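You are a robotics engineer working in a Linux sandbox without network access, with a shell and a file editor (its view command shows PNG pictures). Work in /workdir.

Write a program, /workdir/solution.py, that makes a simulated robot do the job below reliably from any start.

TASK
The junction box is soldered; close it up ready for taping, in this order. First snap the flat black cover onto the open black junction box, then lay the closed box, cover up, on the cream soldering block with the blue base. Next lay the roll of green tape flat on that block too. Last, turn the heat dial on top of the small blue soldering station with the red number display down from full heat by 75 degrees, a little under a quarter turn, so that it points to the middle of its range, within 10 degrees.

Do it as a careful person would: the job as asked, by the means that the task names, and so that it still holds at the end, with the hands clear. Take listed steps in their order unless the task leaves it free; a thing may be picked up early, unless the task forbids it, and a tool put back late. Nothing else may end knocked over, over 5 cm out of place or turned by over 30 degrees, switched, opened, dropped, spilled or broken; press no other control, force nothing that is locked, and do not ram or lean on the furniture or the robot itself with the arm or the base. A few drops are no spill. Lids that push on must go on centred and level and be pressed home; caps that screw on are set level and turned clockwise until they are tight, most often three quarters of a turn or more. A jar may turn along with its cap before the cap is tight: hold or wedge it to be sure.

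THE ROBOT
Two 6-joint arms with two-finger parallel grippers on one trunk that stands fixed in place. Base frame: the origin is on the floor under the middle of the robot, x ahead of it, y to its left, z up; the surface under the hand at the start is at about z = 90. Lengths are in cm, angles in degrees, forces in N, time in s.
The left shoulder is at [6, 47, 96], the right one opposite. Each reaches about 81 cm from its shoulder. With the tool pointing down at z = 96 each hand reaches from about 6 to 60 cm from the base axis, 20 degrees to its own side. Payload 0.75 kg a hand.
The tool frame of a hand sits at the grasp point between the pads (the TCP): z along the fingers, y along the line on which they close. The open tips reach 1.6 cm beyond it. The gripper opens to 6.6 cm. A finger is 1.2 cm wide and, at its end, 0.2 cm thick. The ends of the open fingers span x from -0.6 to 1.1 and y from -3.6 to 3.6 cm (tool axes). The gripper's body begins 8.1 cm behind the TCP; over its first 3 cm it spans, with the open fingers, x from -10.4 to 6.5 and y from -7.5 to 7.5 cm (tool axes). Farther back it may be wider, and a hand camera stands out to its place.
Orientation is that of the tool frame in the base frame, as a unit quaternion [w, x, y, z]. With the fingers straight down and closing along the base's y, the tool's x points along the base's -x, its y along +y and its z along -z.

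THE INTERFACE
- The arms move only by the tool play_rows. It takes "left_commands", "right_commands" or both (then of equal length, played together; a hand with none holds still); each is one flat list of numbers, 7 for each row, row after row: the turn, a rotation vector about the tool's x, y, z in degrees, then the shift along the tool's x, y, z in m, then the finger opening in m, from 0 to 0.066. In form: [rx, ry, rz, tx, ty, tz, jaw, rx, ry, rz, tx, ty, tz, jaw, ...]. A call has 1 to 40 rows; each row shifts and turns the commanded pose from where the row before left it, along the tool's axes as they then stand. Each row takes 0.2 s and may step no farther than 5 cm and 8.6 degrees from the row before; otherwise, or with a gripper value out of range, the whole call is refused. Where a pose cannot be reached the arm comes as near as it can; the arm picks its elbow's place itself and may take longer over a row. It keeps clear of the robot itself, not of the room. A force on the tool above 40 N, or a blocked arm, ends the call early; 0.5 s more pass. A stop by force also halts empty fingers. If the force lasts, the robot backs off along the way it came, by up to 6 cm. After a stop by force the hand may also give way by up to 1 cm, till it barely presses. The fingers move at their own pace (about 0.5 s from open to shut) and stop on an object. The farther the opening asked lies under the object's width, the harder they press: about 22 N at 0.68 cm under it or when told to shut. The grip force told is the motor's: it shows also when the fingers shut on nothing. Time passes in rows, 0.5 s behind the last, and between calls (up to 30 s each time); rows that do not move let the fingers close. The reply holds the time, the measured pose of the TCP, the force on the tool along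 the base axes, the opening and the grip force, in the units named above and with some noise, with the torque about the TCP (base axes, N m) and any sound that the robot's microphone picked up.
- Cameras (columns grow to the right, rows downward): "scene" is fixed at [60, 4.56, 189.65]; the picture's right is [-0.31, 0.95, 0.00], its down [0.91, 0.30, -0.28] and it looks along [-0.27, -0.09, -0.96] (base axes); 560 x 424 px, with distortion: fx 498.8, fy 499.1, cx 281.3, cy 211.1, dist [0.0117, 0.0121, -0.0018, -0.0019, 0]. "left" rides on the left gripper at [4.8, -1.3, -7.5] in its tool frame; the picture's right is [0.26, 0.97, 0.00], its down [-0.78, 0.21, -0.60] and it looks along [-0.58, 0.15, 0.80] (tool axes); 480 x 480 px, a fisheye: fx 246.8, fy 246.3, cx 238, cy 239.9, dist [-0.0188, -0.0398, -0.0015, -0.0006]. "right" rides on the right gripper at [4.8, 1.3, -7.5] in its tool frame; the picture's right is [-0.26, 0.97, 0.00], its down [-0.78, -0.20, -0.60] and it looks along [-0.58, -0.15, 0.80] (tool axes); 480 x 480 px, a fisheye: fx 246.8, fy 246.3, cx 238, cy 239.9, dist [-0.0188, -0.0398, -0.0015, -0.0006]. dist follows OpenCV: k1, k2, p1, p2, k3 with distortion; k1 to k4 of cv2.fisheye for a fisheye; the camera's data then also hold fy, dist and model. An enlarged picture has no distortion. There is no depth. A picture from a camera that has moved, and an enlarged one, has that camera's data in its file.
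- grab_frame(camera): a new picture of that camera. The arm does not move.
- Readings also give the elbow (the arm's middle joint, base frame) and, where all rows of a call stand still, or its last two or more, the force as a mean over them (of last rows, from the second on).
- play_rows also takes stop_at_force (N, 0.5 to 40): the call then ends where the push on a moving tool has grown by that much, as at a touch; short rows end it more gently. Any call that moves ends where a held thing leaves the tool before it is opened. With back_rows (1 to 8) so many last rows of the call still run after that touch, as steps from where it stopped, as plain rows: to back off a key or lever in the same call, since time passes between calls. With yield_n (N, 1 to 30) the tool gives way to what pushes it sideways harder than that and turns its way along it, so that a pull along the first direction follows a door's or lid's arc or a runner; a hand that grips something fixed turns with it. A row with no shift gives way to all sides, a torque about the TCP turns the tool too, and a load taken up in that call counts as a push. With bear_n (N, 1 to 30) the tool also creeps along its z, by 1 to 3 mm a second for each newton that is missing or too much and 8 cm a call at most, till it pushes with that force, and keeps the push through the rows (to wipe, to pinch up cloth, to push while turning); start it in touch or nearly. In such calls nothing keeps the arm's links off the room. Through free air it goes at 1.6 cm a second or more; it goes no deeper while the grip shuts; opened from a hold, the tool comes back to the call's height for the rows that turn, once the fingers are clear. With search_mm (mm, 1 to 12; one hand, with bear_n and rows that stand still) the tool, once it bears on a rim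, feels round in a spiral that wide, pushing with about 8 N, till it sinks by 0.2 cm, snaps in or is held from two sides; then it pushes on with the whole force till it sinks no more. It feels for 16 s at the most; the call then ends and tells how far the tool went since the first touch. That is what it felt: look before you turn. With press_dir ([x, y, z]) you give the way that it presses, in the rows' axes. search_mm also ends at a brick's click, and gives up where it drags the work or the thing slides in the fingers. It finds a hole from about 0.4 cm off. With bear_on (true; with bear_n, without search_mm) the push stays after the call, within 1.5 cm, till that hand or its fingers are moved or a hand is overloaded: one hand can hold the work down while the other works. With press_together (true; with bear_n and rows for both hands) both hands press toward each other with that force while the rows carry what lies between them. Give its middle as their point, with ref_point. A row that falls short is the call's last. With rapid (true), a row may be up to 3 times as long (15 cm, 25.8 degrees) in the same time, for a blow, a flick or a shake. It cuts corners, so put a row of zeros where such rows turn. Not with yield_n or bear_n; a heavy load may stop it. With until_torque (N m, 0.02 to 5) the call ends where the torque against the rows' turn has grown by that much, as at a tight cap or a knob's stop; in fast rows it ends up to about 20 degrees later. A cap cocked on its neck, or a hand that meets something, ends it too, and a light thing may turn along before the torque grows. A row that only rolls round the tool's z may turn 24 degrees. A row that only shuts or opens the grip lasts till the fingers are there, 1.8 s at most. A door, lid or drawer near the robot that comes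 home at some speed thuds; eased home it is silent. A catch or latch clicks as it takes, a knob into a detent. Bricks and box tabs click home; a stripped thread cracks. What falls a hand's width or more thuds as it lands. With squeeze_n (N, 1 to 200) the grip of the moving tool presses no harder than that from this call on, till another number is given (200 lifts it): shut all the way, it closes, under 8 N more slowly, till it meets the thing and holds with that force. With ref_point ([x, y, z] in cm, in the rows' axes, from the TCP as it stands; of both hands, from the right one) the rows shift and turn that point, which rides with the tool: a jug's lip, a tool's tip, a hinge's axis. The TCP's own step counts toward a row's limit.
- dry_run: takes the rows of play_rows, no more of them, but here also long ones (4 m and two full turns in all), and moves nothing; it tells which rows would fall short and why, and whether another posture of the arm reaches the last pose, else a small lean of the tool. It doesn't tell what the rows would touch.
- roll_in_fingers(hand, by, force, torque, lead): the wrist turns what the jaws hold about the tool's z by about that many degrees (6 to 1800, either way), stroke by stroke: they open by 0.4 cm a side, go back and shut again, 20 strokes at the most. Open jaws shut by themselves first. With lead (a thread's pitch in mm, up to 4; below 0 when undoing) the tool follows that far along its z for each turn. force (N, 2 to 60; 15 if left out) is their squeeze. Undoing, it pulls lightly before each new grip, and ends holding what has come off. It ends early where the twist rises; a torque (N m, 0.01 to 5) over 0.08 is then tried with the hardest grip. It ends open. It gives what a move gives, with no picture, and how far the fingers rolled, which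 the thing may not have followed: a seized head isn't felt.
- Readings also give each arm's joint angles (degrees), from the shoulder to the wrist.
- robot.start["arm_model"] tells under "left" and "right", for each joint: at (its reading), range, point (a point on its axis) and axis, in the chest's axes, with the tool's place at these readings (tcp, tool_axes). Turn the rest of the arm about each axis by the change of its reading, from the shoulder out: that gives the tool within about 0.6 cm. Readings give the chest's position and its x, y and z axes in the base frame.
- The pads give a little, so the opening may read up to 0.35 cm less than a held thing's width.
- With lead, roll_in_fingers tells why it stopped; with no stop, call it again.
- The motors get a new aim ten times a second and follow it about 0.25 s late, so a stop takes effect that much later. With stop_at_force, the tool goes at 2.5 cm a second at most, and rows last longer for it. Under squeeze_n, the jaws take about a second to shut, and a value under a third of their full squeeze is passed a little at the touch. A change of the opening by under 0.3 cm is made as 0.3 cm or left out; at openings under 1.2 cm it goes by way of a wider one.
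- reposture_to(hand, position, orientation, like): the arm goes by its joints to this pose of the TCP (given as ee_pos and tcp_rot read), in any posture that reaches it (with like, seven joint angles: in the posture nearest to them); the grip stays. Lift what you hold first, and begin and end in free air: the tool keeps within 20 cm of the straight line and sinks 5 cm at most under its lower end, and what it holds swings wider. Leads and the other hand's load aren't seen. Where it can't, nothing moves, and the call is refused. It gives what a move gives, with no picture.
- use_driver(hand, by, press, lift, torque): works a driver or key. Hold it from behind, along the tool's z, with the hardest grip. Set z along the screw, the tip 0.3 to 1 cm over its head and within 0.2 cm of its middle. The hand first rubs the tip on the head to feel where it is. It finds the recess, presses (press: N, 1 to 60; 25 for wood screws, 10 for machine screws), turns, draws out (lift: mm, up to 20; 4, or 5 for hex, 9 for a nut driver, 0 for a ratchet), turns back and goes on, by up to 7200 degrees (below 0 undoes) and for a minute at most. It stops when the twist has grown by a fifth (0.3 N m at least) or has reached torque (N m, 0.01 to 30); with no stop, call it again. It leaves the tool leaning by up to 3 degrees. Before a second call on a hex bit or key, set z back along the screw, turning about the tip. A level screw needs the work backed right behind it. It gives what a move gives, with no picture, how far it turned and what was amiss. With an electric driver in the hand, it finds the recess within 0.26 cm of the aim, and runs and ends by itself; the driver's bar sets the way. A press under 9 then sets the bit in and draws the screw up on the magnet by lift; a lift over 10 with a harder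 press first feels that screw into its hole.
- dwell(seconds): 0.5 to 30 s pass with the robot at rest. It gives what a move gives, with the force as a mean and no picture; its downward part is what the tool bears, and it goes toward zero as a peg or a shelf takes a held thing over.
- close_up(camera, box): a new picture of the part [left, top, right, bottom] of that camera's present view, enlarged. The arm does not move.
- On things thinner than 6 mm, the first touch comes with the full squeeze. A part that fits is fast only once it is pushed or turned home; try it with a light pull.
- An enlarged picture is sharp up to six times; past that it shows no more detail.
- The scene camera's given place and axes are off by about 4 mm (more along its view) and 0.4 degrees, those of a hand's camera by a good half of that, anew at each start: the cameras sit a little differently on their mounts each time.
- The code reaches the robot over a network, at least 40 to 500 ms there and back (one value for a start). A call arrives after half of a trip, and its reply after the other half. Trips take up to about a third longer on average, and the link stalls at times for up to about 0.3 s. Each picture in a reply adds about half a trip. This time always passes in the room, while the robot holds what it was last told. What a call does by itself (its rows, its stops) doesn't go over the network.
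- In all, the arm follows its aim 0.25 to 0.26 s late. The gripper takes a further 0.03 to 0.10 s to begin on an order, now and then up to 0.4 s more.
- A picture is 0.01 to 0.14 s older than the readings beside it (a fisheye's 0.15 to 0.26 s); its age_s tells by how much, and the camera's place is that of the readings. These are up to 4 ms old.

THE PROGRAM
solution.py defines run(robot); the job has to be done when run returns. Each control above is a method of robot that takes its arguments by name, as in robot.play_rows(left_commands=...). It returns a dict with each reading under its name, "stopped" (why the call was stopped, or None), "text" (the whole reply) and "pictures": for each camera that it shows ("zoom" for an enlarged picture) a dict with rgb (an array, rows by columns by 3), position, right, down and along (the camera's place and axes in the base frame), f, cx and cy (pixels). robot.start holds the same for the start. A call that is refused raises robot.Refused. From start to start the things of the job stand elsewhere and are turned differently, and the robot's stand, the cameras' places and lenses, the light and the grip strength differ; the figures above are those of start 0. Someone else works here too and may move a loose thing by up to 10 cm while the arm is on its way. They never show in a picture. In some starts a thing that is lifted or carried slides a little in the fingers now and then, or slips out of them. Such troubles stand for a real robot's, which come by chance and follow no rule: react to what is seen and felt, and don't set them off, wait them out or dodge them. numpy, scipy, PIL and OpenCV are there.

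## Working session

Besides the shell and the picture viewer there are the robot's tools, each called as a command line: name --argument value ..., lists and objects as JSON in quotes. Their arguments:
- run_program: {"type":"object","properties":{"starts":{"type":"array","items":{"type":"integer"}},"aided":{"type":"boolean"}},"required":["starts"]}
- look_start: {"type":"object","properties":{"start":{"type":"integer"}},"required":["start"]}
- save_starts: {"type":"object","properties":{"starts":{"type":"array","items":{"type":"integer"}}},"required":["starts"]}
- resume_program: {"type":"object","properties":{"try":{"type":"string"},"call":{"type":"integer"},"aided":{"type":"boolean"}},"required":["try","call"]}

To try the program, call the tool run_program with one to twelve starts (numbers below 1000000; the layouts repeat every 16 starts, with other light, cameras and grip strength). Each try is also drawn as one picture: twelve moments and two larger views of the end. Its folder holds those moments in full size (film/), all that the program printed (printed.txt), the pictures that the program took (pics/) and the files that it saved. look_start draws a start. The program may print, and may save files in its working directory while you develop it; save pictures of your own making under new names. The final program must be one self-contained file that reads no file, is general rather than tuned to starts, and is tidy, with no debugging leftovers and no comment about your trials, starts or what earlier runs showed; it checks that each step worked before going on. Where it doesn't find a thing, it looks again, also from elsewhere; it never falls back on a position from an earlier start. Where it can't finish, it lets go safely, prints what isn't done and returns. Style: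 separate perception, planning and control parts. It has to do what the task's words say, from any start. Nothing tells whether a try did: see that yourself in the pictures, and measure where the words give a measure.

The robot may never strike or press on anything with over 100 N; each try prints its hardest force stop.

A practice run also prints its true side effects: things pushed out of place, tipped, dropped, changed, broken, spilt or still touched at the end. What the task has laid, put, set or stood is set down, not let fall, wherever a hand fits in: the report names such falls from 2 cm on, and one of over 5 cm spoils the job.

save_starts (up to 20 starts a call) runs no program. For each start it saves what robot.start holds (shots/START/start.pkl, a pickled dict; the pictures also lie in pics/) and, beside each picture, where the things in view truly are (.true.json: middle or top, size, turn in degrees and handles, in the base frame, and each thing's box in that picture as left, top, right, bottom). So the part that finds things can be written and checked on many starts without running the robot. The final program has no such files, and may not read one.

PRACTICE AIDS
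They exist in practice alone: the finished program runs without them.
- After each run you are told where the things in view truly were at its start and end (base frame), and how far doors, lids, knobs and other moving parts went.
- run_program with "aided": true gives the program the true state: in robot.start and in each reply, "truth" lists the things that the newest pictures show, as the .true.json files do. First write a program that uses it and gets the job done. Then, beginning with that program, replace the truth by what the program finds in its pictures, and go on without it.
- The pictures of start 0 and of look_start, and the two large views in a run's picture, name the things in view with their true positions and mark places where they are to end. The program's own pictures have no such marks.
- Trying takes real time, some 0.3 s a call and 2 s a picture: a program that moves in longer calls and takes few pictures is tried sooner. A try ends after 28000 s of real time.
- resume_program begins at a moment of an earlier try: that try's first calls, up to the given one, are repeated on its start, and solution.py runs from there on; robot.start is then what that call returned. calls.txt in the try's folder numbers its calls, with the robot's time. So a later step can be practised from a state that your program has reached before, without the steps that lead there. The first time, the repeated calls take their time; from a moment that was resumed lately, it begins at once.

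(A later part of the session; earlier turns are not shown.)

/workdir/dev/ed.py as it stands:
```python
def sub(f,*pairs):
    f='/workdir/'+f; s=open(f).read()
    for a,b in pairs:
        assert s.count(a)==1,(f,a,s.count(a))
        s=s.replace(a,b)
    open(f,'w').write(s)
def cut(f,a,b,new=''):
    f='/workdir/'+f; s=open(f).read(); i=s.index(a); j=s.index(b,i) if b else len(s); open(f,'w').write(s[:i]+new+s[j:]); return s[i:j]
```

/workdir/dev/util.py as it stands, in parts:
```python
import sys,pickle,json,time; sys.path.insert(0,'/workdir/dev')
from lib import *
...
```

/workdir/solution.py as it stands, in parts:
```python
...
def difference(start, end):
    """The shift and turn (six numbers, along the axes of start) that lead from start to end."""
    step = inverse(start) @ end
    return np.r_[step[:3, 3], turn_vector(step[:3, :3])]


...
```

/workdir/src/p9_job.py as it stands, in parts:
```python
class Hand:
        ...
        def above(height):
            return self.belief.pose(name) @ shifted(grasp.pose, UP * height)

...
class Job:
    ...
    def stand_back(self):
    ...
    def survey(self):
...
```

```bash
cd /workdir && sed -n 1011,1280p solution.py
```

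```text
    """Points round the fingers and the body of a hand, and the cost of each cm that they reach into a thing."""
    sections = [(1.57, -0.12, 0.84, 0.18), (0.8, -0.4, 1.0, 0.55), (0.0, -0.7, 1.15, 0.9),
                (-1.4, -1.2, 1.4, 1.55), (-4.0, -2.2, 2.8, 3.0)]
    fingers = [[(x, side * (opening / 2 + y + margin), z) for z, low, high, y in sections
                for x in (low - margin, high) for side in (1, -1)] for margin in (0.1, 0.7)]
    body = [(x, side * y, z) for side in (1, -1) for x, y, z in
            [(6.8, 2.5, -7.0), (3.2, 5.0, -7.3), (3.2, 8.3, -7.3), (-3.0, 8.3, -7.3), (3.2, 9.5, -8.0),
             (-6.0, 3.0, -7.3), (-11.0, 3.0, -7.3), (4.0, 4.5, -14.0), (4.0, 4.5, -21.0)]]
    parts = (*fingers, body)
    return np.vstack(parts), np.repeat((8.0, 0.7, 3.0), [len(part) for part in parts])


def intrusion(ground, points):
    """How deep, up to 1 cm, the points lie in the bench or in what stands on it."""
    return np.clip(ground[cells(points)] + BENCH - points[..., 2], 0, 1)


def posture_costs(chain, poses):
    elbow, wrist, roll = chain.bends(poses)
    return ((np.maximum(50 - elbow, 0) / 11) ** 2 + (np.maximum(38 - wrist, 0) / 10) ** 2 + (roll / 80) ** 2
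            + UNFIT * ((elbow < 22) | (wrist < 17) | (wrist > 118) | (np.abs(roll) > 125)))


def grasp_costs(belief, ground, name, poses, grasps=None):
    """The cost of having hold of the thing, by hand, pose of the thing and grasp."""
    grasps = grasps or grasps_of(name)
    costs = np.zeros((len(SIDES), len(poses), len(grasps)))
    for index, grasp in enumerate(grasps):
        tools = poses @ grasp.pose
        raised = frame(UP * 2.5) @ tools
        points, weights = hand_points(grasp.opening)
        costs[:, :, index] = [posture_costs(belief.chains[side], raised) for side in SIDES]
        costs[:, :, index] += intrusion(ground, apply(tools, points)) @ weights + grasp.cost / 2
    return costs


def crowding(ground, name, poses):
    """The cost of laying the thing at each of the poses, from what stands under it or close by."""
    under, *near = (intrusion(ground, apply(poses, sole_of(name, margin) + UP * 0.3)).max(-1)
                    for margin in (0.5, 1.2, 1.9))
    return UNFIT * (under > 0) + 1.5 * sum(near)


def places_from(poses, costs):
    return Places(poses[costs < max(UNFIT, costs.min() + 1)], costs[costs < max(UNFIT, costs.min() + 1)])


def seats_on(box_poses):
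    """Both ways round of the cover on each box."""
    seats = np.array([COVER_SEAT, COVER_SEAT @ upright((0, 0, 0), 180)])
    poses = (box_poses.reshape(-1, 1, 4, 4) @ seats).reshape(-1, 4, 4)
    return Places(poses, np.zeros(len(poses)))


def bench_places(ground, name, near):
    """Free places on the bench round a pose."""
    poses = np.array([upright((near[0, 3] + x, near[1, 3] + y, BENCH), heading_of(near[:3, 0]) + heading)
                      for x, y, heading in product(range(-12, 13, 3), range(-21, 22, 3), range(0, 360, 30))])
    return places_from(poses, crowding(ground, name, poses) + 0.08 * apart(poses, near))


def block_places(belief, ground, name):
    """Places well inside the block's top: the tape's toward the nearer end, the box's clear of that."""
    block = belief.pose("block")
    ends = apply(block, [(5.2, 0, 0), (-5.2, 0, 0)])
    sign = 1 - 2 * np.argmin(np.min([np.linalg.norm(ends - c.shoulder, axis=1) for c in belief.chains.values()], 0))
    local = np.array([upright((x, y, BLOCK_TOP[2]), heading) for x, y, heading in
                      product(np.arange(-6, 6.1, 1), np.arange(-2, 2.1, 1), range(0, 360, 15))])
    sole = apply(local, sole_of(name, 0.0))[..., :2]
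    margin = (BLOCK_TOP[:2] - np.abs(sole)).min((1, 2))
    costs = UNFIT * (margin < 0.5) + 2 * np.maximum(1.6 - margin, 0) + crowding(ground, name, block @ local)
    if name != "tape":
        room = np.linalg.norm(sole - (5.2 * sign, 0), axis=-1).min(1) - TAPE_RADIUS
        costs += 4 * np.clip(1.8 - room, 0, 5)
    return places_from(block @ local, costs + 0.1 * apart(local, np.eye(4)))


class Planner:
    """Chooses the hand, the grasp and the place for each transfer, and shuns grasps that have failed."""

    def __init__(self, belief):
        self.belief, self.failed = belief, []

    def shun(self, transfer):
        self.failed.append((transfer.side, self.belief.pose(transfer.name) @ transfer.grasp.pose))

    def closing(self):
        """The next transfer: the cover onto the box, or first the box to a better spot."""
        belief = self.belief
        box, cover, bare = belief.pose("box"), belief.pose("cover"), belief.ground("box", "cover")
        stops = bench_places(belief.ground("box"), "box", box)
        covering = (grasp_costs(belief, bare, "cover", levelled(cover, BENCH)[None])
                    + grasp_costs(belief, bare, "cover", seats_on(stops.poses).poses)).min((0, 2))
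        onward = self._onward_costs(bare, "closed box", np.concatenate([box[None], stops.poses]),
                                    block_places(belief, bare, "closed box"))
        cramped = 3 * np.maximum(9 - apart(stops.poses, cover), 0)
        costs = stops.costs + REGRASP_COST + covering.reshape(-1, 2).min(1) + onward[1:] + cramped
        direct, aside = self._best("cover", seats_on(box), bare), self._best("box", Places(stops.poses, costs))
        later = min(onward[0], onward.min() + 2 * REGRASP_COST)
        flipping = direct.cost * tilt_of(cover) / 30
        rides_on_box = belief.tops("cover", "block")[cells(cover[:3, 3])] > 0
        return direct if direct.cost + later + flipping <= aside.cost or rides_on_box else aside

    def to_block(self, name):
        """The next transfer of the thing: onto the block, or first to a better spot on the bench."""
        ground = self.belief.ground(name)
        places = block_places(self.belief, ground, name)
        direct = self._best(name, places)
        if direct.cost < 2 * REGRASP_COST:
            return direct
        stops = bench_places(ground, name, self.belief.pose(name))
        costs = stops.costs + REGRASP_COST + self._onward_costs(ground, name, stops.poses, places)
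        return min(direct, self._best(name, Places(stops.poses, costs)), key=lambda transfer: transfer.cost)

    def place_for(self, side, grasp, places, ground):
        """The best of the places for what the hand holds, as it holds it now."""
        name = self.belief.held_by(side)
        grasp = grasp._replace(pose=inverse(self.belief.pose(name)) @ self.belief.pose(side))
        costs = grasp_costs(self.belief, ground, name, places.poses, [grasp])[SIDES.index(side), :, 0]
        return places.poses[np.argmin(costs + places.costs)]

    def _best(self, name, places, ground_there=None):
        """The cheapest way to take the thing from where it lies to one of the places with a single grasp."""
        pose, ground, grasps = self.belief.pose(name), self.belief.ground(name), grasps_of(name)
        costs = (grasp_costs(self.belief, ground, name, pose[None]) + places.costs[:, None]
                 + grasp_costs(self.belief, ground if ground_there is None else ground_there, name, places.poses))
        for side, failed in self.failed:
            distances = np.array([difference(failed, pose @ grasp.pose) / loose(2, 20) for grasp in grasps])
            costs[SIDES.index(side)] += 2 * np.exp(-np.square(distances).sum(1))
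        side, place, grasp = np.unravel_index(np.argmin(costs), costs.shape)
        return Transfer(costs.min(), name, SIDES[side], grasps[grasp], places.poses[place])

    def _onward_costs(self, ground, name, poses, places):
        """For each pose, the cost of taking the thing from there to the best of the places."""
        ending = (grasp_costs(self.belief, ground, name, places.poses) + places.costs[:, None]).min(1, keepdims=True)
        return (grasp_costs(self.belief, ground, name, poses) + ending).min((0, 2))


def plan_carry(chain, ground, name, held, start, end):
    """Tool poses on a low, clear way from start to end for a thing held at that pose in the tool's frame."""
    points, weights = hand_points(4.0)
    sole = apply(held, sole_of(name, 0.8) - UP * 1.2)
    points, weights = np.vstack([points, sole]), np.r_[weights, np.full(len(sole), 4.0)]
    across = unit(np.cross(UP, end[:3, 3] - start[:3, 3]))
    lowest = max(start[2, 3], end[2, 3])

    def way(rise, detour):
        first, last = (shifted(pose, UP * (lowest + rise - pose[2, 3])) for pose in (start, end))
        return [first, *(shifted(pose, across * detour) for pose in chain.line(first, last, (0.3, 0.7))), last]

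    def cost(choice):
        stops = way(*choice)
        poses = np.array([p for a, b in zip(stops, stops[1:]) for p in chain.line(a, b, np.linspace(0, 1, 9))])
        return ((intrusion(ground, apply(poses, points)) @ weights).max() + posture_costs(chain, poses).max()
                + 1.5 * choice[0] + 0.1 * abs(choice[1]))

    return way(*min(product((0, 0.8, 1.6, 2.6, 4), (0, 2, -2, 4, -4, 7, -7, 10, -10)), key=cost)) + [end]


def overhead(chain, pose):
    """A pose high over the given one, from which the hand travels clear of everything on the bench."""
    return chain.within_reach(shifted(pose, UP * max(BENCH + CRUISE_HEIGHT - pose[2, 3], 0)))


def parking_pose(chain):
    """A pose beside the bench, out of the scene camera's way."""
    return hand_pose(0, 0, (chain.shoulder[0] + 15, 0.85 * chain.shoulder[1], BENCH + 26))


def lookouts(chain):
    """Poses from which a hand camera looks over the bench."""
    headings = -np.sign(chain.shoulder[1]) * np.array([55, 30, 10])
    return [hand_pose(h, 25, chain.shoulder * (1, 1, 0) + 54 * toward(h) + UP * (BENCH + 19)) for h in headings]


def plan_dial(belief):
    """The hand for the dial, and its axes for pushing the dial's bar with shut fingertips."""
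    station = belief.pose("station")

    def cost(choice):
        side, heading, lean = choice
        tools = np.array([station @ hand_pose(heading, lean, (1.5, -1, DIAL_HEIGHT + rise)) for rise in (-1, 1.5)])
        return posture_costs(belief.chains[side], tools).max() + ((heading - 45) / 15) ** 2 + (lean / 40) ** 2

    side, heading, lean = min(product(SIDES, range(20, 56, 5), range(30, 66, 2)), key=cost)
    return side, hand_pose(heading, lean, (0, 0, 0))


def dial_touch(station, hand, angle, radius):
    """The tool's pose when its fingertips touch the right face of the dial's bar, at that angle of the dial
    and that far along the bar. hand is the tool's pose in the station's axes, its tips at the origin."""
    tips = apply(hand, list(product((-0.12, 0.84), (-0.18, 0.18), (1.57,))))
    leading = tips[np.argmax(tips @ toward(angle + 90))] * (1, 1, 0)
    touch = radius * toward(angle) - DIAL_BAR_WIDTH / 2 * toward(angle + 90)
    return station @ shifted(hand, touch - leading + UP * (PANEL_HEIGHT + 0.95))


# ======================================================================================
# Control
# ======================================================================================


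class Setback(Exception):
    """A step did not go as planned."""


class Arm:
    """Drives one soft arm to true poses, aiming each joint ahead by the lag that its friction causes."""

    # Each joint's reading less its aim, after the angle has fallen and after it has risen. The lags are
    # learnt on the way, within a leeway: more than that comes from a touch.
    LAGS = np.array([[0.15, 1.85, 0.4, 0.3, 0.45, 0.1], [-0.15, -0.5, -0.5, 0.1, -0.05, -0.1]])
    LEEWAY = np.array([[1.0, 1.0, 1.2, 1.2, 1.0, 1.0], [1.0, 0.55, 1.2, 1.2, 1.0, 1.0]])
    STIFFNESS = np.radians([260, 260, 400, 50, 50, 50])

    def __init__(self, robot, belief, side):
        self.robot, self.belief, self.side, self.chain = robot, belief, side, belief.chains[side]
        self.lags, self.sounds = self.LAGS.copy(), ""
        self._read(robot.start)
        self.aim, self.rest, self.jaw = self.joints, self.joints, FULL_GAP

    @property
    def pose(self):
        return self.belief.pose(self.side)

    def _read(self, reply):
        w, x, y, z = reply[self.side + "_tcp_rot"]
        read = frame(reply[self.side + "_ee_pos"], Rotation.from_quat([x, y, z, w]).as_matrix())
        self.joints = self.chain.solve(read, np.array(reply[self.side + "_joint angles"])[Chain.MOVING])
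        self.gap, self.reply = reply[self.side + "_finger_gap"], reply
        self.sounds += str(reply.get("heard", ""))
        self.belief.set_posture(self.side, self.joints, self.gap)

    def _play(self, aims, **options):
        poses = [self.chain.forward(aim) for aim in [self.aim, *aims]]
        steps = [difference(a, b) for a, b in zip(poses, poses[1:])]
        for first in range(0, len(steps), 40):
            rows = [[*step[3:], *step[:3] / 100, self.jaw / 100] for step in steps[first:first + 40]]
            self._read(self.robot.play_rows(**{self.side + "_commands": np.ravel(rows).tolist()}, **options))
            self.aim = aims[first + len(rows) - 1]
            trouble = self.reply["stopped"] or next((key for key in self.reply if "out of reach" in key), None)
            if trouble:
                self.aim = self.rest = self.joints
                raise Setback(f"the {self.side} arm stopped: {trouble}")

    def _follow(self, path, learn):
        """Lead the joint readings along the path."""
        aims, aim, at, rising, moved = [], self.aim, self.joints, np.zeros(6, int), np.zeros(6, bool)
        for joints in path:
            moving = np.abs(joints - at) > 0.03
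            rising, at, moved = np.where(moving, joints > at, rising), np.where(moving, joints, at), moved | moving
            goal = np.where(moving, joints - self.lags[rising, range(6)], aim)
            step = difference(self.chain.forward(aim), self.chain.forward(goal))
            count = int(max(np.linalg.norm(step[:3]) / 4.5, np.linalg.norm(step[3:]) / 8)) + 1
            aims += list(np.linspace(aim, goal, count + 1)[1:])
            aim = goal
        self._play(aims + [aim])
        self.rest = self.joints
        if learn:
            self.lags[rising, range(6)] += 0.7 * moved * (self.joints - aim - self.lags[rising, range(6)])
            self.lags = np.clip(self.lags, self.LAGS - self.LEEWAY, self.LAGS + self.LEEWAY)

    def move(self, *poses, speed=15.0, touching=False):
        """Go through the poses on straight lines, at about that speed in cm/s, and slow down at the end."""
        path, start = [self.joints], self.pose
        for index, pose in enumerate(poses, 1):
            step = difference(start, pose)
            count = int(max(np.linalg.norm(step[:3]) / (0.2 * speed), np.linalg.norm(step[3:]) / 6)) + 1
            easing = [count - 0.45, count - 0.15] if index == len(poses) and count > 1 else []
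            for between in self.chain.line(start, pose, np.r_[1:count, easing, count] / count):
```

```bash
cd /workdir && sed -n 1281,1600p solution.py
```

```text
                path.append(self.belief.joints_for(self.side, between, path[-1]))
            start = pose
        self._follow(path[1:], learn=speed <= 6 and not touching)

    def settle(self, pose, across=0.08, height=0.15, tries=6):
        """Go to the pose and correct until the tool is that near to it."""
        for _ in range(tries):
            error = self.pose[:3, 3] - pose[:3, 3]
            if (np.linalg.norm(error[:2]) < across and abs(error[2]) < height
                    and np.linalg.norm(difference(pose, self.pose)[3:]) < 1.5):
                return
            self.move(pose, speed=4)

    def grip(self, jaw):
        self.jaw = jaw
        self._play([self.aim] * 2)

    def press(self, force):
        """From a touch, bear straight down with that force. The joints' give is allowed for, so that the
        tool does not push sideways."""
        torques = self.chain.torques(self.joints, -UP * force)
        goal = self.rest - self.lags.mean(0) + torques / self.STIFFNESS
        self._play(list(np.linspace(self.aim, goal, 5)[1:]) + [goal])


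class Hand:
    """One arm's skills, each guided and checked by the hand's camera."""

    def __init__(self, arm, eyes):
        self.arm, self.eyes, self.belief = arm, eyes, eyes.belief
        self.grasp, self.camera_fitted = None, False

    @property
    def load(self):
        return self.belief.held_by(self.arm.side)

    def expect(self, *names, watching=()):
        """Take a picture. It has to show the things about where they are thought to be, and must not show
        that a watched one has gone."""
        doubts = [{name: self.belief.play(name, shift, swing) for name in names}
                  for shift, swing in ((0, 0), (0.25, 4), (0.7, 12))]
        amiss, matches = self.belief.observe(self.eyes.view(self.arm.side), *doubts)
        amiss += [name for name in watching if refutes(matches[name])]
        if amiss:
            raise Setback(f"the {amiss[0]} is not where it was")

    def travel(self, pose):
        chain = self.arm.chain
        self.arm.move(overhead(chain, self.arm.pose), overhead(chain, pose), chain.within_reach(pose), speed=20)

    def rise(self, height):
        self.arm.move(self.arm.chain.within_reach(shifted(self.arm.pose, UP * height)), speed=6)

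    def park(self):
        pose = parking_pose(self.arm.chain)
        if np.linalg.norm(self.arm.pose[:3, 3] - pose[:3, 3]) > 5:
            self.rise(3)
            self.arm.jaw = FULL_GAP
            self.travel(pose)
        if not self.camera_fitted:
            self.eyes.find_fingers(self.arm.side)
            self.camera_fitted = True

    def holding_at(self, place, height=0.0):
        """The tool's pose with which the load is that high over the place."""
        return shifted(place @ inverse(self.belief.pose(self.load)) @ self.arm.pose, UP * height)

    def reach_round(self, name, grasp, watching):
        """Bring the open fingers round the thing."""
        def above(height):
            return self.belief.pose(name) @ shifted(grasp.pose, UP * height)

        clear = corners_of(SHAPES[name])[:, 2].max() - apply(grasp.pose, FINGERTIP)[2]
        self.arm.jaw = grasp.opening
        self.travel(above(8))
        self.expect(name, watching=watching)
        self.arm.move(self.arm.chain.within_reach(above(3)), speed=6)
        self.expect(name, watching=watching)
        self.arm.settle(above(clear + 0.6), across=0.12, height=0.4)
        self.arm.move(above(0.1), speed=3)
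        self.expect(watching=(name, *watching))
        self.arm.settle(above(0), across=0.15, height=min(0.3 * clear, 0.25), tries=3)
        if np.linalg.norm(self.arm.pose[:3, 3] - above(0)[:3, 3]) > 0.6:
            raise Setback(f"the fingers did not get round the {name}")

    def take(self, name, grasp):
        self.grasp = grasp
        self.arm.grip(0.0)
        if abs(self.arm.gap - grasp.width) > 0.45:
            raise Setback(f"the fingers shut to {self.arm.gap} cm, which does not fit the {name}")
        self.belief.put(name, self.belief.pose(name), lying(0.15, 2) + loose(0.05, 0.8), self.arm.side)
        self.arm.move(shifted(self.arm.pose, UP * HOVER), speed=4)
        self.expect(name)

    def carry(self, place):
        """Bring the load to just over the place."""
        held = inverse(self.arm.pose) @ self.belief.pose(self.load)
        self.arm.move(*plan_carry(self.arm.chain, self.belief.ground(), self.load, held, self.arm.pose,
                                  self.holding_at(place, HOVER)), speed=9)

    def lower(self, place, across=0.2):
        """Lower the load onto the place, until what is under it stops the hand."""
        self.arm.settle(self.holding_at(place, 0.7), across, height=0.3)
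        for depth in (0.2, 0.5, 0.8, 1.1):
            self.arm.move(self.holding_at(place, -depth), speed=2, touching=True)
            height = self.belief.pose(self.load)[2, 3] - place[2, 3]
            if height < -0.25 or height + depth > (0.12 if height < 0.25 else 0.7):
                break

    def set_down(self, place):
        self.lower(place)
        self.arm.press(0)
        self.let_go()

    def press_home(self, seat):
        """Line the cover up with its seat on the box and press it on. Return whether it snapped."""
        self.expect("cover", "box")
        self.arm.settle(self.holding_at(self.belief.pose("box") @ seat, 0.9), across=0.15, height=0.3)
        self.expect("cover", "box")
        self.lower(self.belief.pose("box") @ seat, across=0.07)
        for force in (12, 18, 24, 30):
            if "snap" not in self.arm.sounds:
                self.arm.press(force)
        self.arm.press(0)
        return "snap" in self.arm.sounds

    def check_grip(self):
        """Forget a load that has left the fingers."""
        self.arm.grip(0.0)
        if self.arm.gap < self.grasp.width / 2:
            self.belief.lose(self.load)

    def let_go(self):
        if self.load:
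            pose = self.belief.pose(self.load)
            foot = BENCH + self.belief.tops()[cells(pose[:3, 3])]
            self.belief.put(self.load, levelled(pose, foot), lying(0.3, 4))
        self.arm.grip(min(max(self.grasp.opening, self.arm.gap + 0.6), FULL_GAP))
        self.grasp = None

    def push_dial(self, posture, angle):
        """Push the dial's bar round with shut fingertips, reading the dial after each step, to the middle."""
        def touch(aim, height=0.0):
            return shifted(dial_touch(self.belief.pose("station"), posture, aim, radius), UP * height)

        radius = 1.6 if angle < 0 else -1.4
        aim = angle - np.degrees(0.7 / radius)
        self.travel(shifted(touch(aim, 6), -8 * unit(touch(aim)[:3, 2] * (1, 1, 0))))
        self.expect("station")
        self.arm.jaw = 0.0
        self.arm.move(touch(aim, 3), speed=6)
        self.expect("station")
        self.arm.settle(touch(aim, 1.6), across=0.2, height=0.4)
        self.arm.settle(touch(aim), across=0.2, height=0.25)
        while angle is not None and -angle * np.sign(radius) > 2 and (aim - angle) * np.sign(radius) < 40:
            aim += np.sign(radius) * np.clip(0.8 * abs(angle), 3, 25)
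            self.arm.move(touch(aim), speed=2, touching=True)
            angle = self.eyes.dial_angle()
        self.arm.move(touch(aim - np.degrees(0.4 / radius), 0.3), speed=3, touching=True)
        self.rise(2.5)


# ======================================================================================
# The job
# ======================================================================================

Step = namedtuple("Step", "title needs is_done advance")


class Job:
    ROUNDS = 16
    DIAL_TOLERANCE = 5.0

    def __init__(self, robot):
        self.belief = Belief(robot.start)
        self.eyes, self.planner = Eyes(robot, self.belief), Planner(self.belief)
        self.hands = {side: Hand(Arm(robot, self.belief, side), self.eyes) for side in SIDES}
        self.troubles = (Setback, robot.Refused)
        self.closed = False
        self.steps = [
            Step("snap the cover onto the box", ("block", "box", "cover"), lambda: self.closed, self.close_box),
            *(Step(f"lay the {name} on the block", ("block", name), partial(self.lies_on_block, name),
                   partial(self.lay_on_block, name)) for name in ("closed box", "tape")),
            Step("turn the dial to the middle", ("station",), self.dial_is_set, self.turn_dial)]

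    def run(self):
        """Work at the first step that is not seen to be done, until none is left. Return those left."""
        left = self.steps
        for round_number in range(self.ROUNDS + 3):
            try:
                self.stand_back()
                self.survey()
                left = list(dropwhile(lambda step: step.is_done(), self.steps))
                if not left or round_number >= self.ROUNDS:
                    break
                if self.missing(*left[0].needs):
                    self.search(self.missing(*left[0].needs))
                else:
                    left[0].advance()
            except self.troubles as trouble:
                print(f"Setback: {trouble}")
        return left

    def missing(self, *names):
        return [name for name in names if name not in self.belief.things]

    def stand_back(self):
        for hand in self.hands.values():
            if hand.load:
                self.note_snap(hand)
                hand.check_grip()
            if hand.load:
                self.lay_aside(hand)
            if hand.grasp:
                hand.let_go()
            hand.park()

    def survey(self):
        self.eyes.survey(["block", "station"])
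        if self.closed and "closed box" not in self.belief.things:
            self.closed = "box" in self.eyes.survey(["box"])
        if "box" in self.eyes.survey(["tape", "closed box" if self.closed else "box"]):
            self.eyes.find_box_under_cover()
        if not self.closed:
            self.eyes.survey(["cover"])
        self.eyes.map_clutter()

    def search(self, names):
        """Look over the bench with the hands' cameras."""
        for side, hand in self.hands.items():
            for pose in lookouts(hand.arm.chain):
                hand.travel(pose)
                names = self.eyes.survey(names, side)
                if not names:
                    return
            hand.park()
        raise Setback(f"the {names[0]} is not to be seen")

    def lies_on_block(self, name):
        if self.missing("block", name):
            return False
        pose = inverse(self.belief.pose("block")) @ self.belief.pose(name)
        return ((np.abs(apply(pose, sole_of(name, 0.0))[:, :2]) < BLOCK_TOP[:2] + 0.2).all()
                and abs(pose[2, 3] - BLOCK_TOP[2]) < 0.6 and tilt_of(pose) < 8)

    def dial_is_set(self):
        angle = None if self.missing("station") else self.eyes.dial_angle()
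        return angle is not None and abs(angle) <= self.DIAL_TOLERANCE

    def pick(self, transfer, watching=()):
        if transfer.cost > RISKY:
            raise Setback(f"there is no safe way to move the {transfer.name}")
        hand = self.hands[transfer.side]
        self.planner.shun(transfer)
        hand.reach_round(transfer.name, transfer.grasp, watching)
        hand.take(transfer.name, transfer.grasp)
        return hand

    def shift(self, transfer):
        hand = self.pick(transfer)
        hand.carry(transfer.place)
        hand.expect(transfer.name, watching=["block"] if transfer.place[2, 3] > BENCH + 1 else [])
        hand.set_down(transfer.place)

    def lay_aside(self, hand):
        """Bring the load down on a spot that the hand's camera shows to be free."""
        ground = self.belief.ground()
        unsure = np.maximum(ground, self.eyes.unsure_ground(hand.arm.side))
        places = bench_places(ground, hand.load, self.belief.pose(hand.load))
        covered = intrusion(unsure, apply(places.poses, sole_of(hand.load, 1.2))).sum(1)
        place = self.planner.place_for(hand.arm.side, hand.grasp, Places(places.poses, places.costs + covered), ground)
        hand.rise(max(BENCH + 3.2 - self.belief.pose(hand.load)[2, 3], 0.5))
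        hand.carry(place)
        hand.set_down(place)

    def note_snap(self, hand):
        """A cover that has snapped on is from then on part of the closed box."""
        if hand.load == "cover" and "snap" in hand.arm.sounds:
            cover, box = self.belief.pose("cover"), self.belief.pose("box")
            half_turns = round(angle_between(cover[:3, 0], box[:3, 0]) / 180)
            self.belief.put("closed box", cover @ inverse(COVER_SEAT) @ upright((0, 0, 0), 180 * half_turns),
                            loose(0.15, 3), hand.arm.side)
            self.belief.forget("box", "cover")
            self.closed = True

    def close_box(self):
        transfer = self.planner.closing()
        if transfer.name == "box":
            self.shift(transfer)
            return
        seat = inverse(self.belief.pose("box")) @ transfer.place
        self.hands[transfer.side].arm.sounds = ""
        hand = self.pick(transfer, watching=["box"])
        hand.carry(self.belief.pose("box") @ seat)
        for _ in range(3):
            if hand.press_home(seat):
                self.note_snap(hand)
                hand.let_go()
                return
            hand.rise(1.2)
        raise Setback("the cover did not snap on")

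    def lay_on_block(self, name):
        self.shift(self.planner.to_block(name))

    def turn_dial(self):
        angle = self.eyes.dial_angle()
        if angle is None:
            raise Setback("the dial's mark is not to be seen")
        side, posture = plan_dial(self.belief)
        self.hands[side].push_dial(posture, angle)


def run(robot):
    for step in Job(robot).run():
        print(f"Not done: {step.title}.")
```

```bash
cd /workdir && python3 - <<'E'
import sys; sys.path.insert(0,'/workdir/dev')
from ed import sub
sub('src/p7_plan.py',
 ('and shuns grasps that have failed."""','and shuns repeating a grasp."""'),
 ('self.belief, self.failed = belief, []','self.belief, self.tried = belief, []'),
 ('self.failed.append(','self.tried.append('),
 ('for side, failed in self.failed:','for side, tried in self.tried:'),
 ('difference(failed, pose','difference(tried, pose'))
sub('src/p9_job.py',
 ('(Setback, robot.Refused)','(Setback, robot.Refused, np.linalg.LinAlgError)'),
 ('''    def stand_back(self):
''','''    def stand_back(self):
        """Set down whatever is held, let go, and take both hands clear of the bench."""
'''),
 ('''    def survey(self):
''','''    def survey(self):
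        """Find everything from above. The box counts as closed only until it is seen open again."""
'''))
E
python3 dev/final.py && python3 -c "import ast;ast.parse(open('/workdir/solution.py').read())" && md5sum solution.py
```

```text
1599 lines; long: [] trailing [] 3 blanks False
unused ['_', '__init__']
[]
e2276efe410f9bac303d9febdbd53285  solution.py
```

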